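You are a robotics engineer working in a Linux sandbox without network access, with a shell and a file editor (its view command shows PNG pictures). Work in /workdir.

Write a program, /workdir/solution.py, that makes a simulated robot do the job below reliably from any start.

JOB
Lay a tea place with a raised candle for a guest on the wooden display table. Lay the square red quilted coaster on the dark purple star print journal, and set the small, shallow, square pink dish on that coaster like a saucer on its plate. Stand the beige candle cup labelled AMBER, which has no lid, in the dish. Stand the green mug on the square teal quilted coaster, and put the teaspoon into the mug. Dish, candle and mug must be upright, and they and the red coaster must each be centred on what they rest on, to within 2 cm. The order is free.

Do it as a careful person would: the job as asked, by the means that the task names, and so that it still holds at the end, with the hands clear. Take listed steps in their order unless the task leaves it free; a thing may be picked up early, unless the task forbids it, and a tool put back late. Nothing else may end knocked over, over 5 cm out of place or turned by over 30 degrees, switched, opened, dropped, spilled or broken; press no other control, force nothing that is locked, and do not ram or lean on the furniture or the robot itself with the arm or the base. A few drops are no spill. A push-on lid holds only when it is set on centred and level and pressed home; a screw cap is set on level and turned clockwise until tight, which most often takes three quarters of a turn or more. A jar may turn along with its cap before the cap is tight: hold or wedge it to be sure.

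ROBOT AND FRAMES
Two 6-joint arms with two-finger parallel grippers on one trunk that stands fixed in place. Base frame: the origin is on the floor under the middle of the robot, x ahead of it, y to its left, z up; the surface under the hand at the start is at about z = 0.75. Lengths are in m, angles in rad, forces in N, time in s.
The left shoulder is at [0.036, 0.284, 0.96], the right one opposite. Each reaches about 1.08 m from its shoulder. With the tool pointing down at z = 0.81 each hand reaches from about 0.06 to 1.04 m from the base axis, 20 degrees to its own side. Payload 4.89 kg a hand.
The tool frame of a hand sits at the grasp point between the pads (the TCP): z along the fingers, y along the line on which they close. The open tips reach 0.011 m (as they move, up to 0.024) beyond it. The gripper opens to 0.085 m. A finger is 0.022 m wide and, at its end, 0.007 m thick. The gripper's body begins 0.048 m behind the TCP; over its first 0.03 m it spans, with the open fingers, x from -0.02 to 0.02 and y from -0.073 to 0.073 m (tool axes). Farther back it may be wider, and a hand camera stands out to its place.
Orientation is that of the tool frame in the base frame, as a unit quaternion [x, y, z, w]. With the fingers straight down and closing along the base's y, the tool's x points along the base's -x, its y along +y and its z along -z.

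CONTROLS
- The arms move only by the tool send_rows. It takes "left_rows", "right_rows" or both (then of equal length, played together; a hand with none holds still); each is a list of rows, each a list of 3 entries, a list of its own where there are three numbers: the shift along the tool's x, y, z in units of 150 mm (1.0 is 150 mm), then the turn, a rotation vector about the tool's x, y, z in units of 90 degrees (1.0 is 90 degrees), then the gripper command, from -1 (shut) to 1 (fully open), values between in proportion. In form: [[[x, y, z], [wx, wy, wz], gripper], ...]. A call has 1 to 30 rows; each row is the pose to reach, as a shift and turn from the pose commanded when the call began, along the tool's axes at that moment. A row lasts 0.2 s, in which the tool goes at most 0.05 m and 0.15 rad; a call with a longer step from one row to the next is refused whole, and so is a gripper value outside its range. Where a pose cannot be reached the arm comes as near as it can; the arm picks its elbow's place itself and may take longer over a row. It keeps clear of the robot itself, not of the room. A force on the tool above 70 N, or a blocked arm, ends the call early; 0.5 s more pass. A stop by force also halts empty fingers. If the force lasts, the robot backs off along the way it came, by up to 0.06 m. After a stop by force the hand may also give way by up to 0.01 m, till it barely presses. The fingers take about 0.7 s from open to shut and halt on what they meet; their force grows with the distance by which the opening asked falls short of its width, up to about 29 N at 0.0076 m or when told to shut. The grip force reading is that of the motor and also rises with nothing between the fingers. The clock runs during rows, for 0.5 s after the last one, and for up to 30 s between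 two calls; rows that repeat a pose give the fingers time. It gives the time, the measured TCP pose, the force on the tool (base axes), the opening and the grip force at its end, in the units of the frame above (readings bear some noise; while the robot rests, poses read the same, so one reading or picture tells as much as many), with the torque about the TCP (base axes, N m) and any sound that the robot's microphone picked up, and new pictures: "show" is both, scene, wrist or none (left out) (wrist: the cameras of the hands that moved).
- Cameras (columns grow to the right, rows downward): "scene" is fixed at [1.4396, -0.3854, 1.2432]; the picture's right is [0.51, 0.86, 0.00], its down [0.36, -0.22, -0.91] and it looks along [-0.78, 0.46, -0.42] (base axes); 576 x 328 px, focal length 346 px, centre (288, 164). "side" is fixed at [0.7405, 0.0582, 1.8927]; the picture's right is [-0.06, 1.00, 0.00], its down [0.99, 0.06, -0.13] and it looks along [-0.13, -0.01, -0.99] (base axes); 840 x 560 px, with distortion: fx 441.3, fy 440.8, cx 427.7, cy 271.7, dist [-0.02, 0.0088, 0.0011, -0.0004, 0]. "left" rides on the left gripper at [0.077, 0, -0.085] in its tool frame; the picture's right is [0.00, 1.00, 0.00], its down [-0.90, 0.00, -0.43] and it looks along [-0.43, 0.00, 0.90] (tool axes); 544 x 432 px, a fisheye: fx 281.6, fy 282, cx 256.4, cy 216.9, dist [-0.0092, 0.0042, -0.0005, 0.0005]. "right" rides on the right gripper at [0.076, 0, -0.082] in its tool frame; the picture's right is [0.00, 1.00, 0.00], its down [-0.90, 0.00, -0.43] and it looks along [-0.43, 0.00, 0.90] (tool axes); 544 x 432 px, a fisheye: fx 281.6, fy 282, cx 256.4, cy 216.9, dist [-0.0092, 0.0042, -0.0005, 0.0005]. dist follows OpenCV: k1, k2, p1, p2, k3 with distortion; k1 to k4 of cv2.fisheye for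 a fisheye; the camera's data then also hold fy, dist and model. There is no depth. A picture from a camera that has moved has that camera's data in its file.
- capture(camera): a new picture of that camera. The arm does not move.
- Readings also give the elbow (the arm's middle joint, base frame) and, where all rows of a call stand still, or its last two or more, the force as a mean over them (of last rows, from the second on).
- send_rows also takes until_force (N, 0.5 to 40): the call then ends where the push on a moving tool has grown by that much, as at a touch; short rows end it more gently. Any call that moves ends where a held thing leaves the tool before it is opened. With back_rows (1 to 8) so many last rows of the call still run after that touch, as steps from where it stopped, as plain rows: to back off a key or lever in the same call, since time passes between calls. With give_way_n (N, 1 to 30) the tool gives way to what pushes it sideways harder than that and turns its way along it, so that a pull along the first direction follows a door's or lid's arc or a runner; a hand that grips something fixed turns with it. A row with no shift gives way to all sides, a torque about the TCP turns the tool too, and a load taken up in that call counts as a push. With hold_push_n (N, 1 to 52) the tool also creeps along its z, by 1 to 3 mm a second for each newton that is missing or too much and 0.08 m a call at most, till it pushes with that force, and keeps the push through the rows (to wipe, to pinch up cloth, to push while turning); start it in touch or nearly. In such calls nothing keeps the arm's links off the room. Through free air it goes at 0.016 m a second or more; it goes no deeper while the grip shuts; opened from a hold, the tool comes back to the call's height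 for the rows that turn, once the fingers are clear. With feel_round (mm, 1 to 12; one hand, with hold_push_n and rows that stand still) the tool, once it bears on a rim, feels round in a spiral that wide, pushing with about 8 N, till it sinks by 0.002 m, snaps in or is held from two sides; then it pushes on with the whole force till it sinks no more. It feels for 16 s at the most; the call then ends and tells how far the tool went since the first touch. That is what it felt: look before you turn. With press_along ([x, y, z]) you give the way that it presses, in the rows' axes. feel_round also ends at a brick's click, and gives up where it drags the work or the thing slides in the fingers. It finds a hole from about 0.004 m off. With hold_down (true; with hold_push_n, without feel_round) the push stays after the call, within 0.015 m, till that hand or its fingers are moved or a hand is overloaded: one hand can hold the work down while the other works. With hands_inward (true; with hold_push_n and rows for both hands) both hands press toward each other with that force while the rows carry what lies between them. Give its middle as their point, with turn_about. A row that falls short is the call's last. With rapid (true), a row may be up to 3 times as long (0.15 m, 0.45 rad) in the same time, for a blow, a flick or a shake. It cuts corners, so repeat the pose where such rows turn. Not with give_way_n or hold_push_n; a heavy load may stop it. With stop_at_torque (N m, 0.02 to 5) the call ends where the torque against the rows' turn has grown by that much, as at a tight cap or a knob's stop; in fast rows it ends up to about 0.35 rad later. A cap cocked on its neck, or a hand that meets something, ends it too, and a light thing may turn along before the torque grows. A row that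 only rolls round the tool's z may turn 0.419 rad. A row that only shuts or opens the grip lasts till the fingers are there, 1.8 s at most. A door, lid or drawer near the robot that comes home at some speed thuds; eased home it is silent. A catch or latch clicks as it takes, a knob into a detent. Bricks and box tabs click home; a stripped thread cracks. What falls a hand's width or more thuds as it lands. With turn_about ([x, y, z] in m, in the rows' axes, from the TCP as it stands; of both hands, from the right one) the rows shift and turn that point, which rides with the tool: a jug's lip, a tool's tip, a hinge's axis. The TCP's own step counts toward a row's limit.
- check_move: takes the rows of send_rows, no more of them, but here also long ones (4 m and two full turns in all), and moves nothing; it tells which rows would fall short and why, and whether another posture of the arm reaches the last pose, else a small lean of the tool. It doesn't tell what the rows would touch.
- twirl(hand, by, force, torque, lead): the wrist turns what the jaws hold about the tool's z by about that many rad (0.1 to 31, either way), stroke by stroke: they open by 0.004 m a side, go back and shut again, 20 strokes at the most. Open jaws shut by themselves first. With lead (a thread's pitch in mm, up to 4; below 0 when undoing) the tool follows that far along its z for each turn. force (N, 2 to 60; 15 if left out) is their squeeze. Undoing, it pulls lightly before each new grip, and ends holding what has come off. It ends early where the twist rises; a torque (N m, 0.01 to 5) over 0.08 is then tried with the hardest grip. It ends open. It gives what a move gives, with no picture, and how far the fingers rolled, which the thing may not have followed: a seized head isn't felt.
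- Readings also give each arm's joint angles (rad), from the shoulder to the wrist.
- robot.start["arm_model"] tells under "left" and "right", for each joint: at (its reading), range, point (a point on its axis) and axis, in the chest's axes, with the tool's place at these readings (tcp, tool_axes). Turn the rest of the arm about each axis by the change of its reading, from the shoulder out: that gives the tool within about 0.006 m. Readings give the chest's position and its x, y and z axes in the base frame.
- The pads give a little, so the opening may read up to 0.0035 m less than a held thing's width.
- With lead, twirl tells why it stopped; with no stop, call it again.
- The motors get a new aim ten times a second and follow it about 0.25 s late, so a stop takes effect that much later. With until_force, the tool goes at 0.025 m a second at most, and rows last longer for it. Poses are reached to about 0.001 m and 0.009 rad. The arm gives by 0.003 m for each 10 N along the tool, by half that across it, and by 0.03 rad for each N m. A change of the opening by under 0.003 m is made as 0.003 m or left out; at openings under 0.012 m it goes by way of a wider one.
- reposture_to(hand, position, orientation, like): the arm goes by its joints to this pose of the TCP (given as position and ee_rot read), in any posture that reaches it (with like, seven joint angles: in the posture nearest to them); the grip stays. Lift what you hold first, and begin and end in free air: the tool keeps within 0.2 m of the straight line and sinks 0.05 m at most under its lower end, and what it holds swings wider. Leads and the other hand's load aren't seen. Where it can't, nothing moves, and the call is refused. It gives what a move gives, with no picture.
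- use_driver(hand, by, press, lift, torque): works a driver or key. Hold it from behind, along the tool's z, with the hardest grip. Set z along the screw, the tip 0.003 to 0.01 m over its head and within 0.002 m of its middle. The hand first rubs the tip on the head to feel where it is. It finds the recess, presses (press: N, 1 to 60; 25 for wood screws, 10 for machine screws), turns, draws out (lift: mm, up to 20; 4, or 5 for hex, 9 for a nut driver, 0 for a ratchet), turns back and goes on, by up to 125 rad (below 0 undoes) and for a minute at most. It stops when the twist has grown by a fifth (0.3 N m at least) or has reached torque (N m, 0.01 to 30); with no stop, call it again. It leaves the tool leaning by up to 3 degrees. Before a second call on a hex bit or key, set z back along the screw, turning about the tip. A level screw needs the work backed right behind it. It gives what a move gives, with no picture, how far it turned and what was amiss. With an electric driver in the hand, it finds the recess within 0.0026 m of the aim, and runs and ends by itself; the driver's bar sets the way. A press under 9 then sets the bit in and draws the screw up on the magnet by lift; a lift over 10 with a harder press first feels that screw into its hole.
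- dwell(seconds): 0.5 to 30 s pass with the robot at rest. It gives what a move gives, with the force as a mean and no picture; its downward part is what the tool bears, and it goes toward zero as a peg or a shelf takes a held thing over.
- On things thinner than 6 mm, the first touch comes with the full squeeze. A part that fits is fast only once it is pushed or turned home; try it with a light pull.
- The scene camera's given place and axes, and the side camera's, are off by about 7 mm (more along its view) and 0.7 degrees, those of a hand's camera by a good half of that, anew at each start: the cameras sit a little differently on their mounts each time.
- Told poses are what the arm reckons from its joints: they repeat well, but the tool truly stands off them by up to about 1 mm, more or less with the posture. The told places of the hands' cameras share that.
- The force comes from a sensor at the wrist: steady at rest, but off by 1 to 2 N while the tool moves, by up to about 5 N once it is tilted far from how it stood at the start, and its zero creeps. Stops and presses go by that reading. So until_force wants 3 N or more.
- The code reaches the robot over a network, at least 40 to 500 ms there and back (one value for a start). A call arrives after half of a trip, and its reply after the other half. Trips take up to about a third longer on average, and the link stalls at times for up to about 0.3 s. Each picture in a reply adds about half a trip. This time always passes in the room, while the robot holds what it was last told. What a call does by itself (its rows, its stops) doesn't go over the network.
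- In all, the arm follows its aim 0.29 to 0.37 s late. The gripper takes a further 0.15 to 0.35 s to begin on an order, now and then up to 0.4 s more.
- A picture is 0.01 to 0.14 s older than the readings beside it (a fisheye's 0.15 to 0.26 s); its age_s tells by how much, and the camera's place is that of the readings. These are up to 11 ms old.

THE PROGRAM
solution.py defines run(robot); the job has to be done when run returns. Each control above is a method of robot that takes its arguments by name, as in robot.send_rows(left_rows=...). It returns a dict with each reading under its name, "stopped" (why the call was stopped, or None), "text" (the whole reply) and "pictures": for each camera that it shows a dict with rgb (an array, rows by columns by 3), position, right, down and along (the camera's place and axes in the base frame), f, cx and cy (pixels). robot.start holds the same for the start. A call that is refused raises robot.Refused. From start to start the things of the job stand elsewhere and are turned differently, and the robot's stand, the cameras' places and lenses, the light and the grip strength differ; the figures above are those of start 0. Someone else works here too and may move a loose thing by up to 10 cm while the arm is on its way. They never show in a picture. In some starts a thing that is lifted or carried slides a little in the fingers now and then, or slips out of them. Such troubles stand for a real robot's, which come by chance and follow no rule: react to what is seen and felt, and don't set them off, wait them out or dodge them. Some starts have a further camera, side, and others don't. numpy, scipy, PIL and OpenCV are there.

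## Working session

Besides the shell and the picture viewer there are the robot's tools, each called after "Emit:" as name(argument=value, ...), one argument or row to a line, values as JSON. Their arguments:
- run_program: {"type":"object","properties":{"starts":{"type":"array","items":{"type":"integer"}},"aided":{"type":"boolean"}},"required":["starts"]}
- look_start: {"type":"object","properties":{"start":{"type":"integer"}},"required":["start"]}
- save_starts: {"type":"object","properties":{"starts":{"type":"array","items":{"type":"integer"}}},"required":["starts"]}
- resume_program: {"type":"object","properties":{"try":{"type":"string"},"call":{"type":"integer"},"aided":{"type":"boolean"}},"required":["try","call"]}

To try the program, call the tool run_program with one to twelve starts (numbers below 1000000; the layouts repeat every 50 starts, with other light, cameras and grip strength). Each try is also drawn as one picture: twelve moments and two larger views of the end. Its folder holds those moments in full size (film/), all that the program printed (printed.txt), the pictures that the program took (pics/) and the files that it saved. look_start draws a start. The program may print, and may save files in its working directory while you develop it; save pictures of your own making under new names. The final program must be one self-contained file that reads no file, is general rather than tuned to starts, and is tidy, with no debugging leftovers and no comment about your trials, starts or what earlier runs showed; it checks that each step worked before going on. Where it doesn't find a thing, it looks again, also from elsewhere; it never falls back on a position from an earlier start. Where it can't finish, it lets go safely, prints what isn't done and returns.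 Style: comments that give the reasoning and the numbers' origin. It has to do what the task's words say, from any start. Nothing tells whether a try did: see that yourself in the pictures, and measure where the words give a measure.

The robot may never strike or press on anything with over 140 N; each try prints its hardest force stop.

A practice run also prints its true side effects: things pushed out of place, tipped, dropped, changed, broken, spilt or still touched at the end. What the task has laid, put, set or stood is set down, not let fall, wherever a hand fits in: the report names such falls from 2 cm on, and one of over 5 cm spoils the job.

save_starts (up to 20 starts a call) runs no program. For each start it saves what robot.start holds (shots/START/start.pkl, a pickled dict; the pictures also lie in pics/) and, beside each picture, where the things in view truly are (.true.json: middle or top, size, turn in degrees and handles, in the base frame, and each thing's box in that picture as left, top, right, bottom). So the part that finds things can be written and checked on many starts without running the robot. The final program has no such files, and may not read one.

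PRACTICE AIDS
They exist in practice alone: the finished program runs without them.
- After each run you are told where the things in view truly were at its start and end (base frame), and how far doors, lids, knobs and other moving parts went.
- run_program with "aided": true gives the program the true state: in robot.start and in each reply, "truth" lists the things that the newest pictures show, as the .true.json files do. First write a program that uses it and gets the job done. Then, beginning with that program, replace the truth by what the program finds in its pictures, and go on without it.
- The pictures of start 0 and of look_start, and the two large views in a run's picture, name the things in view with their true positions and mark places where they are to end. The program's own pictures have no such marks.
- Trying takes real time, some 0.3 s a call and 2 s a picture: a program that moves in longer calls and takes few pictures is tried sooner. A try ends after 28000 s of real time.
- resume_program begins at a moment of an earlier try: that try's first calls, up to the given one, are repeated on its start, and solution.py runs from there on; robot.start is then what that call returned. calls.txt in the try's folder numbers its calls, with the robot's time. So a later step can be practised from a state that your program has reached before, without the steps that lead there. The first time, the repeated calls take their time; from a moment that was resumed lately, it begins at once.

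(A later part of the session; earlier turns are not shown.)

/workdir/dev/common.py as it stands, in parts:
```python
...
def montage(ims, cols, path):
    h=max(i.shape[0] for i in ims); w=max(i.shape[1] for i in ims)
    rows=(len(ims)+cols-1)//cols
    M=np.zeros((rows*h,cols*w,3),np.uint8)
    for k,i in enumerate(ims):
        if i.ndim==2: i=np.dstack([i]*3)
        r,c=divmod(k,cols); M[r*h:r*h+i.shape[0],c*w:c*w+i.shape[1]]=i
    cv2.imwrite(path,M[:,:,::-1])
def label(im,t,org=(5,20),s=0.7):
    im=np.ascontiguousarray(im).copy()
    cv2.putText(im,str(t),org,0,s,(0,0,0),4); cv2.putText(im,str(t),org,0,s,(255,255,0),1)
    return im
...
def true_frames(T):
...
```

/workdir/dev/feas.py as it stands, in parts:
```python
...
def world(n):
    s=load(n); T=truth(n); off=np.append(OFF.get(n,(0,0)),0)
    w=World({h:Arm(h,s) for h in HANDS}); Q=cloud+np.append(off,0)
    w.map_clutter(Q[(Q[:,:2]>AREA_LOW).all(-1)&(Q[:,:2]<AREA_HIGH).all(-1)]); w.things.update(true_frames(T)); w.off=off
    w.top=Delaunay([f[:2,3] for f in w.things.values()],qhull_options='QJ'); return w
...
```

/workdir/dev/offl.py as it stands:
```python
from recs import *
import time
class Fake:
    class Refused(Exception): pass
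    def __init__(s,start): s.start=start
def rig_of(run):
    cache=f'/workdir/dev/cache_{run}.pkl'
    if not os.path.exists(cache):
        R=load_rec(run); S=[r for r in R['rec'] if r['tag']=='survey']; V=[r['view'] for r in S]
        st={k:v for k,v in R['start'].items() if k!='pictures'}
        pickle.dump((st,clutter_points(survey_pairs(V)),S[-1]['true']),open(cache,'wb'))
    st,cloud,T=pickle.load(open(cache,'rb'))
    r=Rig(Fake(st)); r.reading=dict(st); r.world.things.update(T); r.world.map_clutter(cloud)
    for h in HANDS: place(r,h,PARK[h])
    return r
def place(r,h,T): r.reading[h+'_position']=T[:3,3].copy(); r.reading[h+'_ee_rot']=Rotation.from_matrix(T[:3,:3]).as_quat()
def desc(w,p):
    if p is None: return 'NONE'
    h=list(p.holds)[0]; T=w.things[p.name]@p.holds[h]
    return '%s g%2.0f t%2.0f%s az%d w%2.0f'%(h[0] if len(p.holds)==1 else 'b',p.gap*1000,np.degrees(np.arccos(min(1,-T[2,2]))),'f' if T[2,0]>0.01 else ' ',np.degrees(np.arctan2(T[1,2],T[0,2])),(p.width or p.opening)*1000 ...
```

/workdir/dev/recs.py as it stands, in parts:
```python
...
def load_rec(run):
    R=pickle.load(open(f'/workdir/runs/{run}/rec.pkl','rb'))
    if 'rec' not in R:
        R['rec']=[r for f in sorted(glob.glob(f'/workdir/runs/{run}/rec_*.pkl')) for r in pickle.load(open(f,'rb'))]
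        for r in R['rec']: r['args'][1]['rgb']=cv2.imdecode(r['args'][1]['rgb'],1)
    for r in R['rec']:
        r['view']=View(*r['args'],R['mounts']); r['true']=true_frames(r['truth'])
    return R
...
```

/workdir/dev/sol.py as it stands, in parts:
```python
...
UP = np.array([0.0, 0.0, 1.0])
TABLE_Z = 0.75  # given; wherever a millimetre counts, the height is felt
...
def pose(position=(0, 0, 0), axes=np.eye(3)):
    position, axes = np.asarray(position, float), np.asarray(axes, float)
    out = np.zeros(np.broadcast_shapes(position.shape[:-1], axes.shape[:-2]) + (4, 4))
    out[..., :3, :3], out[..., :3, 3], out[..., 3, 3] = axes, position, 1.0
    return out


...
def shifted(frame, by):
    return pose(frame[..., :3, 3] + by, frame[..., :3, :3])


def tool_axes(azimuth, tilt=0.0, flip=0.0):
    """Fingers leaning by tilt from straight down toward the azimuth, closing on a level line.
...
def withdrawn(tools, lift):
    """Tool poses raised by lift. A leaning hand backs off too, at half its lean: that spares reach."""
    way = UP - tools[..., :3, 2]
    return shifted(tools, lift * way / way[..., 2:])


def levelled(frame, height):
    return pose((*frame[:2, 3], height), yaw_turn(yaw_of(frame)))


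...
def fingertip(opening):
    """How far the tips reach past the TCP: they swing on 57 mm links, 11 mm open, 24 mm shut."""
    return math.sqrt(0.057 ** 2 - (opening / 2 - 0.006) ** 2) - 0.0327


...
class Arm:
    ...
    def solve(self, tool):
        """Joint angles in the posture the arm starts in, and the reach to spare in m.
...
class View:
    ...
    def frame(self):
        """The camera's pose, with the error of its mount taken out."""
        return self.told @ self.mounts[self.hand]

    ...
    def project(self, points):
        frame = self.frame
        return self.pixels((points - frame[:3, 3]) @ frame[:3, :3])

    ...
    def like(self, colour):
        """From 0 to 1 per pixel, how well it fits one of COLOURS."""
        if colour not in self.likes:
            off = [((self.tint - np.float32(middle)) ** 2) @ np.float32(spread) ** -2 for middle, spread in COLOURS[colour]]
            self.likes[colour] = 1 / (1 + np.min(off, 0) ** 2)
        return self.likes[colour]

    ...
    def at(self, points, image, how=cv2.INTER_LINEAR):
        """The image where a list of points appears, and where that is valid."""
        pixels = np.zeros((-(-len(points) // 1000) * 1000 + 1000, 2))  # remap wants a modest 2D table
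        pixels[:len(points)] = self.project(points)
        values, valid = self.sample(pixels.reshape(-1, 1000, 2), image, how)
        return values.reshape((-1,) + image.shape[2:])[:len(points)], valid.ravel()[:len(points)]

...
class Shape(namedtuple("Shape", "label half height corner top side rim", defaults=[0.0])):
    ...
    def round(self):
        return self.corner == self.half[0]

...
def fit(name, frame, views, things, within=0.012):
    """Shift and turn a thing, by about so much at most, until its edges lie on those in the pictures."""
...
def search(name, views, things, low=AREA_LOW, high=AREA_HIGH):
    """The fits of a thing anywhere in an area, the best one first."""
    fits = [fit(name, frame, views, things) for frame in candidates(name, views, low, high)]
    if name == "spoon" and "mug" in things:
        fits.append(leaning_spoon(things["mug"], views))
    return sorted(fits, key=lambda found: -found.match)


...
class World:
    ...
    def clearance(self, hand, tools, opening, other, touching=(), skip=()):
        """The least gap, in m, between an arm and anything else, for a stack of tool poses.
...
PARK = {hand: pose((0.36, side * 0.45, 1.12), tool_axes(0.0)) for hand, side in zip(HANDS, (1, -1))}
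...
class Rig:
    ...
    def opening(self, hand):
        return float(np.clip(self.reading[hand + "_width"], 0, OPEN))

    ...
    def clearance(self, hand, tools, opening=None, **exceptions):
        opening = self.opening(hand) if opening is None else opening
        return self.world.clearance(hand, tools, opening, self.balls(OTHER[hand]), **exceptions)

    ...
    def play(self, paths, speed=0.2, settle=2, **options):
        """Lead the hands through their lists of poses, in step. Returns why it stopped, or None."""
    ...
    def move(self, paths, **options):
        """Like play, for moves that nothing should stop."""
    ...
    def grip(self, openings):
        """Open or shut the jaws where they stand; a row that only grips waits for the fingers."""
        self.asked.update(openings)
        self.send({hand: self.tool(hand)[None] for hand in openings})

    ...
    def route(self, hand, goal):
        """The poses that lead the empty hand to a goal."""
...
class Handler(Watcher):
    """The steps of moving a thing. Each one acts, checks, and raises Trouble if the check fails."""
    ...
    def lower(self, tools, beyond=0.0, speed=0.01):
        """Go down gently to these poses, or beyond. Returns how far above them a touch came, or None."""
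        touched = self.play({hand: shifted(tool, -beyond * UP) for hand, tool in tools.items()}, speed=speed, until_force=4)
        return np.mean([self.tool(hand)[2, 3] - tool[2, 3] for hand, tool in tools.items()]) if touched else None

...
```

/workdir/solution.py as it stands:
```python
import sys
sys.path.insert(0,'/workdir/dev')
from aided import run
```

Emit:
run_program(
  starts=[50,62,15,77,22,23],
  aided=true,
)

```text
start 50: the program ran to its end; ended at 1117 s after 482 calls; force stops 1, the hardest at 70 N; side effects: none; picture: runs/022_start50/film.png
truly, at the start (base frame, m): quilted blossom print coaster middle [0.502, 0.221, 0.752], turned 6.0 degrees; cloth-bound star print journal middle [0.692, 0.174, 0.758], turned 2.0 degrees; pin dish middle [1.032, -0.053, 0.761], turned -14.0 degrees; scented candle middle [1.055, 0.152, 0.794], turned 128.0 degrees; mug middle [0.602, -0.038, 0.797], turned -90.0 degrees; quilted tiger print coaster middle [0.428, -0.022, 0.752], turned -3.0 degrees; teaspoon middle [0.536, -0.203, 0.757], turned -86.0 degrees; folded orange grove print pyjama shorts middle [0.516, 0.449, 0.802], turned -92.0 degrees; folded orange grove print pyjama shorts middle [0.511, 0.446, 0.781], turned -90.0 degrees; folded orange grove print pyjama shorts middle [0.506, 0.449, 0.76], turned -92.0 degrees; thank-you card middle [0.69, -0.25, 0.75], turned -88.0 degrees; ticket roll middle [0.7, -0.1, 0.778], turned -90.0 degrees; thank-you card middle [0.69, -0.36, 0.75], turned -92.0 degrees; quilted tiger print clutch middle [0.841, 0.511, 1.034], turned -93.0 degrees
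truly, at the end (base frame, m): quilted blossom print coaster middle [0.69, 0.175, 0.768], turned 2.0 degrees; cloth-bound star print journal middle [0.692, 0.174, 0.758], turned 2.0 degrees; pin dish middle [0.69, 0.173, 0.782], turned -89.0 degrees; scented candle middle [0.69, 0.174, 0.819], turned 175.0 degrees; mug middle [0.427, -0.031, 0.802], turned -94.0 degrees; quilted tiger print coaster middle [0.428, -0.022, 0.752], turned -3.0 degrees; teaspoon middle [0.537, -0.209, 0.757], turned -97.0 degrees; folded orange grove print pyjama shorts middle [0.516, 0.449, 0.802], turned -92.0 degrees; folded orange grove print pyjama shorts middle [0.511, 0.446, 0.781], turned -90.0 degrees; folded orange grove print pyjama shorts middle [0.506, 0.449, 0.76], turned -92.0 degrees
truly, parts that move: ticket printer print key slides from 0 (shut) to 2 (open) mm: -0 at the start, -0 to -0 on the way, -0 at the end; ticket printer lid turns from 0 (shut) to 105 (open) degrees: -0 at the start, -0 to -0 on the way, -0 at the end; ticket printer power dial turns from 0 (shut) to 90 (open) degrees: 0 at the start, 0 to 0 on the way, 0 at the end; embossing press lever turns from 0 (shut) to 58 (open) degrees: -0 at the start, -0 to -0 on the way, -0 at the end; embossing press ram slides from 0 (shut) to 27 (open) mm: -0 at the start, -0 to -0 on the way, -0 at the end
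teaspoon: it is not in the fingers
teaspoon: it is not in the fingers
teaspoon: it is not in the fingers
teaspoon: it is not in the fingers
teaspoon: it is not in the fingers
teaspoon: it is not in the fingers
teaspoon: it is not in the fingers
teaspoon: it is not in the fingers
teaspoon: it is not in the fingers
left ['spoon'] t 1117

start 62: the program ran to its end; ended at 716 s after 317 calls; force stops 0; side effects: none; picture: runs/022_start62/film.png
truly, at the start (base frame, m): quilted blossom print coaster middle [0.431, 0.159, 0.752], turned -65.0 degrees; cloth-bound star print journal middle [0.67, 0.19, 0.758], turned -90.0 degrees; pin dish middle [0.857, -0.051, 0.761], turned 9.0 degrees; scented candle middle [1.064, 0.143, 0.794], turned 174.0 degrees; mug middle [0.758, 0.014, 0.797], turned -90.0 degrees; quilted tiger print coaster middle [0.495, -0.055, 0.752], turned 50.0 degrees; teaspoon middle [0.431, -0.32, 0.757], turned 6.0 degrees; thank-you card middle [0.69, -0.25, 0.75], turned -88.0 degrees; ticket roll middle [0.7, -0.1, 0.778], turned -90.0 degrees; thank-you card middle [0.69, -0.36, 0.75], turned -92.0 degrees; embossing press lever middle [0.956, -0.41, 1.013], turned to -0.0 degrees (shut 0.0, open 58.0); security tag pin middle [0.815, -0.342, 0.765], turned -90.0 degrees; folded orange grove print pyjama shorts middle [0.516, 0.449, 0.802], turned -92.0 degrees; security tag middle [0.815, -0.35, 0.76], turned -90.0 degrees; folded orange grove print pyjama shorts middle [0.511, 0.446, 0.781], turned -90.0 degrees; brass tag tray middle [0.815, -0.39, 0.759], turned -90.0 degrees
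truly, at the end (base frame, m): quilted blossom print coaster middle [0.667, 0.19, 0.768], turned -106.0 degrees; cloth-bound star print journal middle [0.67, 0.19, 0.758], turned -90.0 degrees; pin dish middle [0.667, 0.19, 0.782], turned -15.0 degrees; scented candle middle [0.665, 0.19, 0.819], turned -156.0 degrees; mug middle [0.487, -0.063, 0.802], turned -134.0 degrees; quilted tiger print coaster middle [0.495, -0.055, 0.752], turned 50.0 degrees; teaspoon middle [0.494, -0.033, 0.824], turned -71.0 degrees; folded orange grove print pyjama shorts middle [0.516, 0.449, 0.802], turned -92.0 degrees; folded orange grove print pyjama shorts middle [0.511, 0.446, 0.781], turned -90.0 degrees; folded orange grove print pyjama shorts middle [0.506, 0.449, 0.76], turned -92.0 degrees
truly, parts that move: embossing press lever turns from 0 (shut) to 58 (open) degrees: -0 at the start, -0 to -0 on the way, -0 at the end; ticket printer print key slides from 0 (shut) to 2 (open) mm: -0 at the start, -0 to -0 on the way, -0 at the end; ticket printer lid turns from 0 (shut) to 105 (open) degrees: -0 at the start, -0 to -0 on the way, -0 at the end; ticket printer power dial turns from 0 (shut) to 90 (open) degrees: 0 at the start, 0 to 0 on the way, 0 at the end
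candle: it is not in the fingers
candle: the left hand has no clear way
candle: the left hand has no clear way
candle: the left hand has no clear way
left [] t 715

start 15: the program ran to its end; ended at 632 s after 283 calls; force stops 0; side effects: none; picture: runs/022_start15/film.png
truly, at the start (base frame, m): quilted blossom print coaster middle [0.434, 0.128, 0.752], turned 168.0 degrees; cloth-bound star print journal middle [0.665, 0.15, 0.758], turned -105.0 degrees; pin dish middle [0.84, -0.07, 0.761], turned 11.0 degrees; scented candle middle [1.055, 0.068, 0.794], turned 30.0 degrees; mug middle [0.73, -0.044, 0.797], turned -90.0 degrees; quilted tiger print coaster middle [0.532, -0.044, 0.752], turned -90.0 degrees; teaspoon middle [0.553, -0.351, 0.757], turned 21.0 degrees; folded orange grove print pyjama shorts middle [0.516, 0.399, 0.802], turned -92.0 degrees; ticket roll middle [0.7, -0.15, 0.778], turned -90.0 degrees; thank-you card middle [0.69, -0.3, 0.75], turned -88.0 degrees; folded orange grove print pyjama shorts middle [0.511, 0.396, 0.781], turned -90.0 degrees; quilted tiger print clutch middle [0.841, 0.461, 1.034], turned -93.0 degrees; embossing press lever middle [0.956, -0.46, 1.013], turned to -0.0 degrees (shut 0.0, open 58.0); folded orange grove print pyjama shorts middle [0.506, 0.399, 0.76], turned -92.0 degrees; thank-you card middle [0.69, -0.41, 0.75], turned -92.0 degrees; security tag pin middle [0.815, -0.392, 0.765], turned -90.0 degrees
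truly, at the end (base frame, m): quilted blossom print coaster middle [0.665, 0.151, 0.768], turned 166.0 degrees; cloth-bound star print journal middle [0.666, 0.15, 0.758], turned -104.0 degrees; pin dish middle [0.664, 0.151, 0.782], turned -14.0 degrees; scented candle middle [0.665, 0.152, 0.819], turned 90.0 degrees; mug middle [0.528, -0.053, 0.802], turned -123.0 degrees; quilted tiger print coaster middle [0.532, -0.044, 0.752], turned -90.0 degrees; teaspoon middle [0.526, -0.028, 0.822], turned -44.0 degrees; folded orange grove print pyjama shorts middle [0.516, 0.399, 0.802], turned -92.0 degrees; folded orange grove print pyjama shorts middle [0.511, 0.396, 0.781], turned -90.0 degrees; folded orange grove print pyjama shorts middle [0.506, 0.399, 0.76], turned -92.0 degrees; folded orange grove print pyjama top middle [0.574, 0.711, 0.829], turned -92.0 degrees
truly, parts that move: embossing press lever turns from 0 (shut) to 58 (open) degrees: -0 at the start, -0 to -0 on the way, -0 at the end; ticket printer print key slides from 0 (shut) to 2 (open) mm: -0 at the start, -0 to -0 on the way, -0 at the end; ticket printer lid turns from 0 (shut) to 105 (open) degrees: -0 at the start, -0 to -0 on the way, -0 at the end; ticket printer power dial turns from 0 (shut) to 90 (open) degrees: 0 at the start, 0 to 0 on the way, 0 at the end
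teaspoon: it is not in the fingers
teaspoon: it is not in the fingers
left [] t 632

start 77: the program ran to its end; ended at 574 s after 275 calls; force stops 0; side effects: none; picture: runs/022_start77/film.png
truly, at the start (base frame, m): quilted blossom print coaster middle [0.439, 0.211, 0.752], turned -14.0 degrees; cloth-bound star print journal middle [0.693, 0.175, 0.758], turned -176.0 degrees; pin dish middle [0.997, -0.018, 0.761], turned -150.0 degrees; scented candle middle [1.073, 0.113, 0.794], turned 40.0 degrees; mug middle [0.82, -0.038, 0.797], turned -90.0 degrees; quilted tiger print coaster middle [0.43, 0.021, 0.752], turned -88.0 degrees; teaspoon middle [0.437, -0.231, 0.757], turned -143.0 degrees; quilted tiger print clutch middle [0.841, 0.511, 1.034], turned -93.0 degrees; folded orange grove print pyjama shorts middle [0.516, 0.449, 0.802], turned -92.0 degrees; folded orange grove print pyjama shorts middle [0.511, 0.446, 0.781], turned -90.0 degrees; thank-you card middle [0.69, -0.25, 0.75], turned -88.0 degrees; folded orange grove print pyjama shorts middle [0.506, 0.449, 0.76], turned -92.0 degrees; ticket roll middle [0.7, -0.1, 0.778], turned -90.0 degrees; thank-you card middle [0.69, -0.36, 0.75], turned -92.0 degrees; quilted tiger print tote bag middle [0.926, 0.518, 1.053], turned -93.0 degrees; star print scrunchie middle [0.744, 0.548, 0.765], turned -90.0 degrees
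truly, at the end (base frame, m): quilted blossom print coaster middle [0.691, 0.175, 0.768], turned -56.0 degrees; cloth-bound star print journal middle [0.693, 0.175, 0.758], turned -176.0 degrees; pin dish middle [0.692, 0.176, 0.782], turned -146.0 degrees; scented candle middle [0.691, 0.174, 0.819], turned 91.0 degrees; mug middle [0.425, 0.012, 0.802], turned -120.0 degrees; quilted tiger print coaster middle [0.43, 0.021, 0.752], turned -88.0 degrees; teaspoon middle [0.43, 0.044, 0.823], turned -72.0 degrees; folded orange grove print pyjama shorts middle [0.516, 0.449, 0.802], turned -92.0 degrees; folded orange grove print pyjama shorts middle [0.511, 0.446, 0.781], turned -90.0 degrees; folded orange grove print pyjama shorts middle [0.506, 0.449, 0.76], turned -92.0 degrees
truly, parts that move: ticket printer print key slides from 0 (shut) to 2 (open) mm: -0 at the start, -0 to -0 on the way, -0 at the end; ticket printer lid turns from 0 (shut) to 105 (open) degrees: -0 at the start, -0 to -0 on the way, -0 at the end; ticket printer power dial turns from 0 (shut) to 90 (open) degrees: 0 at the start, 0 to 0 on the way, 0 at the end; embossing press lever turns from 0 (shut) to 58 (open) degrees: -0 at the start, -0 to -0 on the way, -0 at the end; embossing press ram slides from 0 (shut) to 27 (open) mm: -0 at the start, -0 to -0 on the way, -0 at the end
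teaspoon: it is not in the fingers
left [] t 574

start 22: the program ran to its end; ended at 1148 s after 438 calls; force stops 0; side effects: none; picture: runs/022_start22/film.png
truly, at the start (base frame, m): quilted blossom print coaster middle [0.45, 0.19, 0.752], turned -90.0 degrees; cloth-bound star print journal middle [0.69, 0.199, 0.758], turned 178.0 degrees; pin dish middle [0.849, -0.03, 0.761], turned -114.0 degrees; scented candle middle [1.043, 0.133, 0.794], turned -91.0 degrees; mug middle [0.687, 0.007, 0.797], turned -90.0 degrees; quilted tiger print coaster middle [0.421, 0.02, 0.752], turned -4.0 degrees; teaspoon middle [0.527, -0.177, 0.757], turned 124.0 degrees; quilted tiger print clutch middle [0.841, 0.511, 1.034], turned -93.0 degrees; folded orange grove print pyjama shorts middle [0.516, 0.449, 0.802], turned -92.0 degrees; folded orange grove print pyjama shorts middle [0.511, 0.446, 0.781], turned -90.0 degrees; folded orange grove print pyjama shorts middle [0.506, 0.449, 0.76], turned -92.0 degrees; quilted tiger print tote bag middle [0.926, 0.518, 1.053], turned -93.0 degrees; star print scrunchie middle [0.744, 0.548, 0.765], turned -90.0 degrees; ticket roll middle [0.7, -0.1, 0.778], turned -90.0 degrees; thank-you card middle [0.69, -0.25, 0.75], turned -88.0 degrees
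truly, at the end (base frame, m): quilted blossom print coaster middle [0.69, 0.199, 0.768], turned -137.0 degrees; cloth-bound star print journal middle [0.69, 0.199, 0.758], turned 178.0 degrees; pin dish middle [0.691, 0.199, 0.782], turned -137.0 degrees; scented candle middle [1.043, 0.133, 0.794], turned -91.0 degrees; mug middle [0.414, 0.013, 0.802], turned -139.0 degrees; quilted tiger print coaster middle [0.421, 0.02, 0.752], turned -4.0 degrees; teaspoon middle [0.43, 0.011, 0.822], turned 100.0 degrees; folded orange grove print pyjama shorts middle [0.516, 0.449, 0.802], turned -92.0 degrees; folded orange grove print pyjama shorts middle [0.511, 0.446, 0.781], turned -90.0 degrees; folded orange grove print pyjama shorts middle [0.506, 0.449, 0.76], turned -92.0 degrees
truly, parts that move: ticket printer print key slides from 0 (shut) to 2 (open) mm: -0 at the start, -0 to -0 on the way, -0 at the end; ticket printer lid turns from 0 (shut) to 105 (open) degrees: -0 at the start, -0 to -0 on the way, -0 at the end; ticket printer power dial turns from 0 (shut) to 90 (open) degrees: 0 at the start, 0 to 0 on the way, 0 at the end
red coaster: the fingers did not come down beside it
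mug: something has been moved
pink dish: stopped in row 7 (right hand): the held thing left the tool
left ['candle'] t 1148

start 23: the program ran to its end; ended at 1060 s after 457 calls; force stops 0; side effects: none; picture: runs/022_start23/film.png
truly, at the start (base frame, m): quilted blossom print coaster middle [0.45, 0.19, 0.752], turned -90.0 degrees; cloth-bound star print journal middle [0.649, 0.214, 0.758], turned -81.0 degrees; pin dish middle [0.935, -0.036, 0.761], turned -11.0 degrees; scented candle middle [1.05, 0.103, 0.794], turned -78.0 degrees; mug middle [0.751, 0.003, 0.797], turned -90.0 degrees; quilted tiger print coaster middle [0.437, -0.015, 0.752], turned 5.0 degrees; teaspoon middle [0.574, -0.151, 0.757], turned 15.0 degrees; quilted tiger print clutch middle [0.841, 0.511, 1.034], turned -93.0 degrees; ticket roll middle [0.7, -0.1, 0.778], turned -90.0 degrees; thank-you card middle [0.69, -0.25, 0.75], turned -88.0 degrees; folded orange grove print pyjama shorts middle [0.516, 0.449, 0.802], turned -92.0 degrees; folded orange grove print pyjama shorts middle [0.511, 0.446, 0.781], turned -90.0 degrees; thank-you card middle [0.69, -0.36, 0.75], turned -92.0 degrees; folded orange grove print pyjama shorts middle [0.506, 0.449, 0.76], turned -92.0 degrees; security tag pin middle [0.815, -0.342, 0.765], turned -90.0 degrees; quilted tiger print tote bag middle [0.926, 0.518, 1.053], turned -93.0 degrees
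truly, at the end (base frame, m): quilted blossom print coaster middle [0.649, 0.212, 0.768], turned 129.0 degrees; cloth-bound star print journal middle [0.649, 0.214, 0.758], turned -81.0 degrees; pin dish middle [0.649, 0.213, 0.782], turned 39.0 degrees; scented candle middle [1.05, 0.103, 0.794], turned -78.0 degrees; mug middle [0.429, -0.021, 0.802], turned -144.0 degrees; quilted tiger print coaster middle [0.437, -0.015, 0.752], turned 5.0 degrees; teaspoon middle [0.434, 0.004, 0.823], turned -54.0 degrees; folded orange grove print pyjama shorts middle [0.516, 0.449, 0.802], turned -92.0 degrees; folded orange grove print pyjama shorts middle [0.511, 0.446, 0.781], turned -90.0 degrees; folded orange grove print pyjama shorts middle [0.506, 0.449, 0.76], turned -92.0 degrees
truly, parts that move: ticket printer print key slides from 0 (shut) to 2 (open) mm: -0 at the start, -0 to -0 on the way, -0 at the end; ticket printer lid turns from 0 (shut) to 105 (open) degrees: -0 at the start, -0 to -0 on the way, -0 at the end; ticket printer power dial turns from 0 (shut) to 90 (open) degrees: 0 at the start, 0 to 0 on the way, 0 at the end; embossing press lever turns from 0 (shut) to 58 (open) degrees: -0 at the start, -0 to -0 on the way, -0 at the end; embossing press ram slides from 0 (shut) to 27 (open) mm: -0 at the start, -0 to -0 on the way, -0 at the end
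red coaster: the fingers did not come down beside it
pink dish: it has slid too far in the fingers
left ['candle'] t 1060
```

```bash
cd /workdir/dev; python3 brief.py 22 22,23 | cut -c1-4500
```

```text
== 022_start22
100 SURVEY unsure ['candle'] | 100 INSPECT candle LOST views 0 | 100 PLAN red on journal left+right g17 t0 w162 | 150 lower [4.2] | 155 MOVED red [60.2 12.8] m0.85 now red[-0.5 0.7] | 155 follow red[-0.5 0.7] m0.85 b0.5 NOT OK | 155 TROUBLE red coaster: the fingers did not come down beside it | 174 PLAN mug on teal left g28 t0 w78 | 189 MOVED spoon [6.8 -4.4] m0.62 now spoon[-7.1 5.8] yaw-6 | 189 STALE spoon[-7.1 5.8] yaw-6 m0.62 b1.7 | 189 follow mug[-1.4 -0.1] m0.74 b0.2 NOT OK | 189 TROUBLE mug: something has been moved | 205 PLAN red on journal left+right g12 t0 w162 | 289 PLAN dish on red right g35 t0 w80 | 322 lower None | 331 STOP stopped in row 7 (right hand): the held thing left the tool; the commanded pose is now the measured one | 331 ASIDE | 331 WIDTH [17.9] | 336 MOVED dish [26.6 -40.0] m0.92 now dish[0.6 0.6] | 336 follow dish[0.6 0.6] m0.92 b0.2 NOT OK | 336 TROUBLE pink dish: stopped in row 7 (right hand): the held thing left the tool | 355 PLAN mug on teal left g29 t0 w78 | 381 lower None | 416 PLAN spoon on mug left g32 t0 w8 | 475 lower None | 480 follow spoon[-3.0 4.3 -64.7] yaw-1 tilt60 m0.00 binf | 491 PLAN dish on red left g35 t0 w80 | 517 lower None | 650 SURVEY unsure ['candle', 'spoon'] | 650 INSPECT candle LOST views 0 | 799 SURVEY unsure ['candle', 'spoon'] | 799 INSPECT candle LOST views 0 | 950 SURVEY unsure ['candle', 'spoon'] | 950 INSPECT candle LOST views 0 | 1098 SURVEY unsure ['candle', 'spoon'] | 1098 INSPECT candle LOST views 0 | 1140 CAP | 1148 END left ['candle'] failures {'red': 1, 'mug': 1, 'dish': 1, 'candle': 0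, 'spoon': 0}
== 022_start23
87 SURVEY unsure ['candle', 'dish'] | 115 INSPECT candle LOST views 0 | 115 PLAN red on journal left+right g8 t0 w162 | 145 lower [4.2] | 149 MOVED red [-19.7 46.2] m0.74 now red[0.3 -0.2] yaw-1 | 149 follow red[0.3 -0.2] yaw-1 m0.74 b0.5 NOT OK | 149 TROUBLE red coaster: the fingers did not come down beside it | 164 PLAN mug on teal left g28 t0 w78 | 185 lower None | 215 PLAN spoon on mug right g32 t0 w8 | 261 lower None | 265 MOVED spoon [-4.4 1.9 -2.6] m0.87 now spoon[6.3 -4.3 -61.0] yaw-4 tilt63 | 265 follow spoon[6.3 -4.3 -61.0] yaw-4 tilt63 m0.87 b1.0 NOT OK | 280 PLAN red on journal left+right g21 t0 w162 | 362 PLAN dish on red right g29 t15 w4 | 392 lower None | 400 seat dish[0.9 -0.3 -8.9] sl8 BAD SEAT | 400 ASIDE | 413 TROUBLE pink dish: it has slid too far in the fingers | 430 PLAN dish on red right g37 t0 w4 | 454 lower None | 574 SURVEY unsure ['candle', 'spoon'] | 574 INSPECT candle LOST views 0 | 712 SURVEY unsure ['candle', 'spoon'] | 712 INSPECT candle LOST views 0 | 845 SURVEY unsure ['candle', 'spoon'] | 845 INSPECT candle LOST views 0 | 970 SURVEY unsure ['candle', 'spoon'] | 1037 INSPECT candle LOST views 4 | 1060 END left ['candle'] failures {'red': 1, 'mug': 0, 'dish': 1, 'candle': 0, 'spoon': 0}
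```

```bash
cd /workdir/dev; python3 brief.py 22 50 | cut -c1-4500; python3 brief.py 22 62,15,77 | cut -c1-3000
```

```text
== 022_start50
88 SURVEY unsure ['candle', 'dish'] | 143 INSPECT candle[-0.1 -0.9] views 3 | 143 PLAN red on None left g22 t0 w70 | 175 MOVED red [-70.2 -15.3] m0.84 now red[-0.2 0.2] | 175 follow red[-0.2 0.2] m0.84 b0.3 NOT OK | 175 PLAN red on journal left+right g24 t0 w162 | 266 PLAN mug on teal right g29 t0 w78 | 289 lower None | 318 PLAN dish on red left g15 t44 w4 | 342 lower None | 380 PLAN candle on None left g20 t58f w66 | 407 lower None | 435 PLAN candle on dish left g26 t30 w68 | 460 lower None | 509 PLAN spoon on mug left g32 t0 w8 | 536 WIDTH [0.0] | 540 MOVED spoon [-4.2 1.6] m0.84 now spoon[-0.4 -1.9 -1.0] tilt5 | 540 follow spoon[-0.4 -1.9 -1.0] tilt5 m0.84 b0.7 NOT OK | 540 TROUBLE teaspoon: it is not in the fingers | 556 PLAN spoon on mug right g32 t0 w8 | 580 WIDTH [0.0] | 585 MOVED spoon [-15.4 -5.5] m0.88 now spoon[-1.5 -0.5] | 585 follow spoon[-1.5 -0.5] m0.88 b0.6 NOT OK | 585 TROUBLE teaspoon: it is not in the fingers | 598 PLAN spoon on mug right g32 t0 w8 | 622 STOP stopped in row 1 (right hand): the held thing left the tool; the commanded pose is now the measured one | 622 WIDTH [0.0] | 626 MOVED spoon [17.1 6.2] m0.78 now spoon[0.1 -4.3 -1.0] yaw-1 tilt5 | 626 follow spoon[0.1 -4.3 -1.0] yaw-1 tilt5 m0.78 b0.5 NOT OK | 626 TROUBLE teaspoon: it is not in the fingers | 635 INSPECT spoon[-0.6 -3.8 -1.0] yaw-1 tilt5 views 2 | 635 PLAN spoon on mug right g32 t0 w8 | 650 follow spoon[-2.1 -3.0 -1.0] tilt5 m0.82 b0.6 | 659 WIDTH [0.0] | 664 TROUBLE teaspoon: it is not in the fingers | 757 SURVEY unsure ['spoon'] | 795 PLAN spoon on mug right g32 t0 w8 | 818 STOP stopped in row 1 (right hand): the force on the tool passed its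 limit at 70 N (the readings are from after the | 818 WIDTH [0.0] | 822 MOVED spoon [9.7 1.2] m0.82 now spoon[-0.7 -1.3 -1.0] yaw-1 tilt3 | 822 follow spoon[-0.7 -1.3 -1.0] yaw-1 tilt3 m0.82 b0.5 NOT OK | 822 TROUBLE teaspoon: it is not in the fingers | 831 PLAN spoon on mug left g32 t0 w8 | 856 WIDTH [0.0] | 860 follow spoon[0.9 -1.9 -3.0] yaw-2 tilt13 m0.87 b0.7 | 860 TROUBLE teaspoon: it is not in the fingers | 876 INSPECT spoon[0.1 -1.3 -3.0] yaw-2 tilt13 views 2 | 876 PLAN spoon on mug left g32 t0 w8 | 891 follow spoon[-0.1 -1.5 -3.0] yaw-2 tilt13 m0.91 b0.7 | 901 WIDTH [0.0] | 906 MOVED spoon [10.6 -1.4] m0.88 now spoon[-0.7 -2.1] | 906 follow spoon[-0.7 -2.1] m0.88 b0.7 NOT OK | 906 TROUBLE teaspoon: it is not in the fingers | 921 PLAN spoon on mug left g32 t0 w8 | 946 WIDTH [0.0] | 950 MOVED spoon [-24.2 -5.9] m0.93 now spoon[1.6 4.9 -1.0] yaw1 tilt5 | 950 follow spoon[1.6 4.9 -1.0] yaw1 tilt5 m0.93 b0.8 NOT OK | 950 TROUBLE teaspoon: it is not in the fingers | 1049 SURVEY unsure ['spoon'] | 1084 PLAN spoon on mug right g32 t0 w8 | 1107 WIDTH [0.0] | 1112 TROUBLE teaspoon: it is not in the fingers | 1112 CAP | 1117 END left ['spoon'] failures {'red': 0, 'mug': 0, 'dish': 0, 'candle': 0, 'spoon': 9}
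== 022_start15
84 SURVEY unsure ['candle'] | 187 INSPECT candle[-1.4 0.8] views 8 | 187 PLAN red on journal left+right g24 t0 w162 | 260 PLAN mug on teal left g29 t0 w78 | 289 lower None | 314 PLAN dish on red right g35 t0 w80 | 338 lower None | 369 PLAN candle on None left g19 t61f w66 | 395 lower None | 422 PLAN candle on dish right g27 t30f w68 | 446 lower None | 466 support dish[0.2 -0.2] m0.48 b0.7 | 494 PLAN spoon on mug right g32 t0 w8 | 518 WIDTH [0.0] | 522 MOVED spoon [1.0 -5.5] m0.83 now spoon[0.1 0.8 -1.0] yaw1 tilt3 | 522 follow spoon[0.1 0.8 -1.0] yaw1 tilt3 m0.83 b0.6 NOT OK | 522 TROUBLE teaspoon: it is not in the fingers | 531 PLAN spoon on mug right g32 t0 w8 | 578 STOP stopped in row 27 (right hand): the held thing left the tool; the commanded pose is now the measured one | 578 WIDTH [0.0] | 578 ASIDE | 578 WIDTH [0.0] | 583 follow spoon[2.7 -2.8 2.0] yaw1 tilt61 m0.00 b12.1 | 583 TROUBLE teaspoon: it is not in the fingers | 625 INSPECT spoon[2.8 -8.1 -62.0] yaw10 tilt61 views 6 | 632 END left [] failures {'red': 0, 'mug': 0, 'dish': 0, 'candle': 0, 'spoon': 2}
== 022_start62
87 SURVEY unsure ['candle', 'dish'] | 128 PLAN red on journal left+right g24 t0 w162 | 190 support journal[2.2 -1.0] m0.47 b0.6 | 201 PLAN mug on teal left g28 t0 w78 | 230 lower None | 248 support teal[1.0 -0.7] m0.55 b0.4 | 259 PLAN dish on red right g35 t0 w80 | 282 lower None | 314 PLAN candle on None left g19 t61 w66 | 340 lower None | 342 WIDTH [0.0] | 347 MOVED candle [-5.7 67.7] m0.68 now candle[-2.0 -4.1] | 347 follow candle[-2.0 -4.1] m0.68 b0.7 NOT OK | 347 TROUBLE candle: it is not in the fingers | 353 INSPECT candle[-1.0 -2.8] views 2 | 353 PLAN spoon on mug right g32 t0 w8 | 406 lower None | 410 MOVED spoon [-2.6 3.3 -2.4] m0.68 now spoon[5.2 -5.9 -61.0] yaw-2 tilt64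 | 410 follow spoon[5.2 -5.9 -61.0] yaw-2 tilt64 m0.68 b1.0 NOT OK | 422 PLAN candle on None left g2 t67 w66 | 432 NOWAY left from [360.0 449.7 1119.3] to [997.7 167.3 893.5] gaps [69.1 16.6] other [360.8 -450.1 1120.5] q [-0.56, -0.55, 0.0, 2.02, 1.48, 1.57, -0.56] | 432 TROUBLE candle: the left hand has no clear way | 432 PLAN candle on None left g2 t67 w66 | 436 NOWAY left from [360.0 449.7 1119.3] to [997.7 167.3 893.5] gaps [69.1 16.6] other [360.8 -450.1 1120.5] q [-0.56, -0.55, 0.0, 2.02, 1.48, 1.57, -0.56] | 436 TROUBLE candle: the left hand has no clear way | 436 PLAN candle on None left g2 t67 w66 | 441 NOWAY left from [360.0 449.7 1119.3] to [997.7 167.3 893.5] gaps [69.1 16.6] other [360.8 -450.1 1120.5] q [-0.56, -0.55, 0.0, 2.02, 1.48, 1.57, -0.56] | 441 TROUBLE candle: the left hand has no clear way | 525 SURVEY candle[-1.0 -2.8] unsure ['candle', 'spoon'] | 564 INSPECT candle[-0.8 -2.6] views 2 | 584 PLAN candle on None left g-4 t61f w66 | 612 LEANT the left forearm leant on something, up to 5 N | 612 lower None | 632 LEANT the left forearm leant on something, up to 8 N | 636 PLAN candle on dish left g31 t40 w68 | 660 lower None | 715 END left [] failures {'red': 0, 'mug': 0, 'dish': 0, 'candle': 4, 'spoon': 0}
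== 022_start77
84 SURVEY unsure ['candle', 'dish'] | 127 INSPECT candle[-3.3 -0.7] views 2 | 127 PLAN red on journal left+right g24 t0 w162 | 200 PLAN mug on teal right g29 t0 w78 | 227 lower None | 261 MOVED spoon [1.4 -1.4] m0.68 now spoon[-0.7 0.9] yaw-12 | 261 follow mug[-0.2] yaw-2 m0.77 b0.2 NOT OK | 273 PLAN dish on red right g32 t30 w4 | 295 lower None | 328 PLAN candle on None left g12 t58f w66 | 356 lower None | 364 seat candle[-1.5 -0.7 -4.7] tilt4 sl3 SLID now candle[-1.5 -0.7 -1.7] tilt4 | 385 PLAN candle on dish left g34 t30 w68 | 408 lower None | 453 PLAN spoon on mug right g32 t0 w8 | 479 WIDTH [0.0] | 483 TROUBLE teaspoon: it is not in the fingers | 497 PLAN spoon on mug left g32 t0 w8 | 549 lower None | 553 follow spoon[0.4 -3.7 -64.6] yaw1 tilt62 m0.00 binf | 574 END left [] failures {'red': 0, 'mug': 0, 'dish': 0, 'candle': 0, 'spoon': 1}
```

```bash
cd /workdir/dev; python3 brief.py 22 50 505 665 | cut -c1-2500; python3 brief.py 22 15 490 580;python3 brief.py 22 77 450 550; for d in ../runs/016_* ../runs/022_*; do echo $d $(grep -A4 "PLAN spoon" $d/log.txt | grep -E "PLAN spoon|lower|WIDTH|follow spoon" | awk '{ if ($2=="PLAN") printf "| %s %s ",$6,$8; else if ($2=="follow") printf "%s %s ",$3,$4; else printf "%s%s ",substr($2,1,1),$3}'); done; cat recs.py
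```

```text
== 022_start50
509 INSPECT candle[0.5 -1.5] views 2 | 509 PLAN spoon on mug left g32 t0 w8 | 526 follow spoon[-0.6 0.7] yaw-1 m0.81 b0.7 | 532 lower [-1.5] | 536 WIDTH [0.0] | 540 MOVED spoon [-4.2 1.6] m0.84 now spoon[-0.4 -1.9 -1.0] tilt5 | 540 follow spoon[-0.4 -1.9 -1.0] tilt5 m0.84 b0.7 NOT OK | 540 TROUBLE teaspoon: it is not in the fingers | 556 INSPECT spoon[-0.3 -1.3 -1.0] yaw-1 tilt5 views 2 | 556 PLAN spoon on mug right g32 t0 w8 | 571 follow spoon[-1.8 -1.0 -1.0] tilt5 m0.85 b0.6 | 577 lower [-1.2] | 580 WIDTH [0.0] | 585 MOVED spoon [-15.4 -5.5] m0.88 now spoon[-1.5 -0.5] | 585 follow spoon[-1.5 -0.5] m0.88 b0.6 NOT OK | 585 TROUBLE teaspoon: it is not in the fingers | 598 INSPECT spoon[-0.6 -0.3] yaw-1 views 2 | 598 PLAN spoon on mug right g32 t0 w8 | 611 follow spoon[0.2 -0.2] yaw-1 m0.89 b0.5 | 618 lower [-1.3] | 622 STOP stopped in row 1 (right hand): the held thing left the tool; the commanded pose is now the measured one | 622 WIDTH [0.0] | 626 MOVED spoon [17.1 6.2] m0.78 now spoon[0.1 -4.3 -1.0] yaw-1 tilt5 | 626 follow spoon[0.1 -4.3 -1.0] yaw-1 tilt5 m0.78 b0.5 NOT OK | 626 TROUBLE teaspoon: it is not in the fingers | 635 INSPECT spoon[-0.6 -3.8 -1.0] yaw-1 tilt5 views 2 | 635 PLAN spoon on mug right g32 t0 w8 | 650 follow spoon[-2.1 -3.0 -1.0] tilt5 m0.82 b0.6 | 656 lower [-1.1] | 659 WIDTH [0.0] | 664 follow spoon[-2.2 -2.2] m0.89 b0.6 | 664 TROUBLE teaspoon: it is not in the fingers
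== 022_start15
494 INSPECT candle[-0.4 1.4] views 2 | 494 PLAN spoon on mug right g32 t0 w8 | 508 follow spoon[-1.9 0.3] yaw1 m0.82 b0.6 | 514 lower [-1.6] | 518 WIDTH [0.0] | 522 MOVED spoon [1.0 -5.5] m0.83 now spoon[0.1 0.8 -1.0] yaw1 tilt3 | 522 follow spoon[0.1 0.8 -1.0] yaw1 tilt3 m0.83 b0.6 NOT OK | 522 TROUBLE teaspoon: it is not in the fingers | 531 INSPECT spoon[-0.4 -0.0 -1.0] tilt3 views 2 | 531 PLAN spoon on mug right g32 t0 w8 | 543 follow spoon[-0.2 0.6 -1.0] tilt3 m0.87 b0.6 | 549 lower [-1.7] | 555 held spoon [-0.1 -0.3 3.2] tilt 7 0 w[8.8] | 559 held spoon [1.9 -1.4 2.4] tilt 38 38 w[8.8] | 564 held spoon [2.0 -2.3 2.4] tilt 55 56 w[8.8] | 567 held spoon [2.6 -2.3 1.3] tilt 62 64 w[8.8] | 570 held spoon [2.7 -2.4 1.7] tilt 64 66 w[8.8] | 570 support mug[0.8 2.1] yaw-3 m0.95 b1.0 | 578 STOP stopped in row 27 (right hand): the held thing left the tool; the commanded pose is now the measured one | 578 lower [0.2] | 578 WIDTH [0.0] | 578 ASIDE | 578 WIDTH [0.0]
== 022_start77
453 INSPECT candle[-1.4 0.1] views 2 | 453 PLAN spoon on mug right g32 t0 w8 | 470 follow spoon[0.5 -0.4] m0.94 b0.6 | 476 lower [-1.7] | 479 WIDTH [0.0] | 483 follow spoon[-0.3 -0.2 -1.0] tilt5 m0.93 b0.6 | 483 TROUBLE teaspoon: it is not in the fingers | 497 INSPECT spoon[-0.2 -0.1 -1.0] tilt5 views 2 | 497 PLAN spoon on mug left g32 t0 w8 | 513 follow spoon[-0.9 0.9 -1.0] tilt5 m0.85 b0.5 | 519 lower [-1.6] | 525 held spoon [0.2 -0.1 2.7] tilt 5 0 w[8.8] | 528 held spoon [-0.2 -0.7 2.6] tilt 18 21 w[8.8] | 533 held spoon [0.4 -1.9 1.6] tilt 52 53 w[8.8] | 537 held spoon [1.0 -1.8 0.8] tilt 59 61 w[8.8] | 540 held spoon [0.7 -1.6 1.8] tilt 65 66 w[8.8] | 540 support mug[-0.6 -1.2] yaw-2 m0.83 b1.1 | 549 lower None
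../runs/016_start1 | right t0 spoon[0.4 2.1 l[-1.5]
../runs/016_start12 | right t0 spoon[-0.9 -0.2 l[-1.8]
../runs/016_start19 | right t0 spoon[0.1 0.4 l[-1.3]
../runs/016_start27 | right t0 spoon[-0.5 -0.3 l[-1.9]
../runs/016_start3 | right t0 spoon[0.6 -0.2 l[-1.2] | left t0 spoon[0.9 2.3 l[-1.6]
../runs/016_start33 | right t0 spoon[1.1 0.9 l[-1.6]
../runs/022_start15 | right t0 spoon[-1.9 0.3 l[-1.6] W[0.0] | right t0 spoon[-0.2 0.6 l[-1.7]
../runs/022_start22 | left t0 spoon[-1.3 -0.6 l[-1.1]
../runs/022_start23 | right t0 spoon[0.4 -0.6 l[-1.7]
../runs/022_start50 | left t0 spoon[-0.6 0.7 l[-1.5] W[0.0] | right t0 spoon[-1.8 -1.0 l[-1.2] W[0.0] | right t0 spoon[0.2 -0.2 l[-1.3] W[0.0] | right t0 spoon[-2.1 -3.0 l[-1.1] W[0.0] spoon[-2.2 -2.2 | right t0 spoon[-0.0 -0.1 l[-1.2] W[0.0] | left t0 spoon[-0.6 -1.4 l[-1.8] W[0.0] spoon[0.9 -1.9 | left t0 spoon[-0.1 -1.5 l[-1.6] W[0.0] | left t0 spoon[-0.5 -2.0 l[-1.7] W[0.0] | right t0 spoon[-2.0 0.1 l[-1.4] W[0.0] spoon[-1.7 0.5
../runs/022_start62 | right t0 spoon[-1.0 -0.1 l[-2.0]
../runs/022_start77 | right t0 spoon[0.5 -0.4 l[-1.7] W[0.0] spoon[-0.3 -0.2 | left t0 spoon[-0.9 0.9 l[-1.6]
import pickle,glob,os,sys
from common import *
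import sol
from sol import *
def runs(pat='01[0-9]_*'):
    return sorted(os.path.dirname(f).split('/')[-1] for p in pat.split() for f in glob.glob(f'/workdir/runs/{p}/rec.pkl'))
def load_rec(run):
    R=pickle.load(open(f'/workdir/runs/{run}/rec.pkl','rb'))
    if 'rec' not in R:
        R['rec']=[r for f in sorted(glob.glob(f'/workdir/runs/{run}/rec_*.pkl')) for r in pickle.load(open(f,'rb'))]
        for r in R['rec']: r['args'][1]['rgb']=cv2.imdecode(r['args'][1]['rgb'],1)
    for r in R['rec']:
        r['view']=View(*r['args'],R['mounts']); r['true']=true_frames(r['truth'])
    return R
def survey_pairs(V):
    """pairs of a survey's views, in the order they were taken"""
    out=[]; last={}
    for v in V:
        if v.hand in last: out.append((last.pop(v.hand),v))
        else: last[v.hand]=v
    return out
```

```bash
cd /workdir/dev; cat > exp_spoon.py <<'EOF'
import sys,pickle
sys.path.insert(0,'/workdir/dev')
from sol import *
from common import true_frames
def run(robot):
    g=Handler(robot); T={t['name']:t for t in robot.start['truth']}; h='right'
    def see():
        for t in robot.capture(camera='scene')['truth']: T[t['name']]=t
        return true_frames(T)['spoon'], T['teaspoon'].get('tilt',0)
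    g.move({'left':PARK['left']}); S,_=see(); print({k:v for k,v in T['teaspoon'].items() if k not in('box','name')})
    g.world.things.update(true_frames(T)); g.grip({h:0.03}); first=True
    for x,rise in [(-0.055,r) for r in (1.5,0.7,0,-0.7,2.5)]*2+[(-0.04,r) for r in (1.5,0,2.5,3.5)]:
        S,_=see(); S=levelled(S,TABLE_Z)
        c=[S@pose((x,0,fingertip(0.008)+0.001),tool_axes(0,0,f)) for f in (0,1)]
        tool=c[np.argmax([g.clearance(h,t[None],0.03,touching=('spoon',))[0]-0.001*abs(g.world.arms[h].solve(t)[0][5]) for t in c])]
        if first: g.move({h:g.route(h,withdrawn(tool,0.07))}); first=False
        g.move({h:withdrawn(tool,0.016)},speed=0.1)
        t=g.lower({h:tool},beyond=0.005); f0=g.reading[h+'_force'][2]
        if rise: g.rise([h],rise/1000,0.02)
        z=g.tool(h)[2,3]-tool[2,3]; f1=g.reading[h+'_force'][2]
        g.grip({h:0.0}); w=g.opening(h); f2=g.reading[h+'_force'][2]; z2=g.tool(h)[2,3]-tool[2,3]; st=g.reading['stopped']
        g.play({h:shifted(tool,0.012*UP)},speed=0.04); w2=g.opening(h); S2,t2=see()
        g.play({h:shifted(tool,0.0*UP)},speed=0.04); g.grip({h:0.03}); g.play({h:shifted(tool,0.02*UP)},speed=0.1)
        print(x,rise,'touch %.1f f%.1f | z %.1f f%.1f | shut w%.1f f%.1f z%.1f | up w%.1f dz%.0f tilt%d'%(t*1000,f0,z*1000,f1,w*1000,f2,z2*1000,w2*1000,1000*(T['teaspoon']['centre'][2]-0.757),t2),(st or '')[30:60])
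EOF
printf "import sys\nsys.path.insert(0,'/workdir/dev')\nfrom exp_spoon import run\n" > ../solution.py
cat > t_x.py <<'EOF'
from offl import *
for run in ('022_start22','022_start23','022_start15'):
    R=load_rec(run); S=list(itertools.takewhile(lambda r:r['tag']=='survey',R['rec'])); T=S[-1]['true']; V=[r['view'] for r in S]
    things={'mug':T['mug']}
    print(run,T['candle'][:2,3])
    for f in search('candle',V[::2],things): print('  cand',np.round(f.frame[:2,3],3),'m%.2f s%.1f b%.1f'%(f.match,f.shown,1000*f.blur))
    f=fit('candle',T['candle'],V[::2],things); print('  true',np.round(f.frame[:2,3],3),'m%.2f s%.1f b%.1f'%(f.match,f.shown,1000*f.blur))
    ims=[]
    for v in V[::2]:
        p=v.project(T['candle'][:3,3]+0.044*UP)
        if v.at((T['candle'][:3,3]+0.044*UP)[None],v.valid)[1][0]:
            d=np.linalg.norm(v.frame[:3,3]-T['candle'][:3,3]); r=int(0.075/d*280)
            crop=lambda im:cv2.resize(cv2.getRectSubPix(np.float32(im),(2*r,2*r),tuple(map(float,p))),(130,130),interpolation=cv2.INTER_CUBIC)
            ims.append((label(np.uint8(np.clip(crop(v.rgb),0,255)),'%s%.2f'%(v.hand[0],d),s=0.45),np.uint8(np.clip(crop(v.like('beige'))*255,0,255))))
            print('     ',v.hand,'%.2f'%d,np.round(np.median(v.at(T['candle'][:3,3]+np.array([[0,0,z] for z in np.linspace(0.0,0.05,8)]),v.tint)[0],0),2),'m%.2f'%fit('candle',T['candle'],[v],things,0.003).match)
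    ims=(ims+[(np.zeros((130,130),np.uint8),)*2]*9)[:9]
    globals().setdefault('ALL',[]).extend([a for a,b in ims]+[b for a,b in ims])
montage(ALL,9,'../view/a.png')
EOF
OMP_NUM_THREADS=1 python3 t_x.py
```

```text
022_start22 [1.043 0.133]
  cand [ 0.33  -0.589] m0.31 s0.2 b1.9
  cand [ 0.347 -0.547] m0.22 s0.6 b0.8
  cand [ 1.19  -0.123] m0.15 s3.1 b0.9
  cand [ 0.332 -0.343] m0.13 s0.7 b0.4
  cand [0.201 0.63 ] m0.10 s0.4 b1.0
  true [1.046 0.133] m0.48 s3.5 b0.4
      left 0.81 [-0.03  0.02 -0.69] m0.33
      left 0.81 [-0.1   0.05 -0.35] m0.28
      right 0.70 [-0.07  0.13 -0.68] m0.18
      right 0.45 [-0.19  0.2   0.29] m0.58
022_start23 [1.05  0.103]
  cand [ 1.171 -0.431] m0.20 s2.8 b1.3
  cand [0.331 0.628] m0.14 s2.5 b0.4
  cand [ 0.331 -0.589] m0.13 s0.4 b1.1
  cand [ 0.339 -0.541] m0.13 s0.6 b0.8
  cand [0.218 0.63 ] m0.08 s0.3 b1.1
  true [1.049 0.103] m0.42 s4.9 b0.4
      left 0.81 [-0.2   0.19  0.29] m0.40
      left 0.82 [-0.2   0.19  0.39] m0.27
      left 0.81 [-0.2   0.18  0.42] m0.24
      left 0.81 [-0.19  0.16  0.4 ] m0.29
      right 0.71 [-0.06  0.11 -0.57] m0.42
      right 0.44 [-0.07  0.12 -0.59] m0.61
022_start15 [1.055 0.068]
  cand [1.057 0.067] m0.41 s4.3 b0.4
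  cand [ 0.304 -0.581] m0.15 s0.7 b0.9
  cand [0.331 0.624] m0.15 s2.0 b0.4
  cand [ 0.364 -0.592] m0.14 s0.6 b0.9
  cand [ 0.344 -0.509] m0.12 s0.8 b0.6
  true [1.057 0.067] m0.41 s4.3 b0.4
      left 0.83 [-0.2   0.16  0.4 ] m0.21
      left 0.84 [-0.19  0.16  0.39] m0.21
      right 0.70 [-0.21  0.22  0.38] m0.28
      right 0.44 [-0.19  0.19  0.36] m0.56
```

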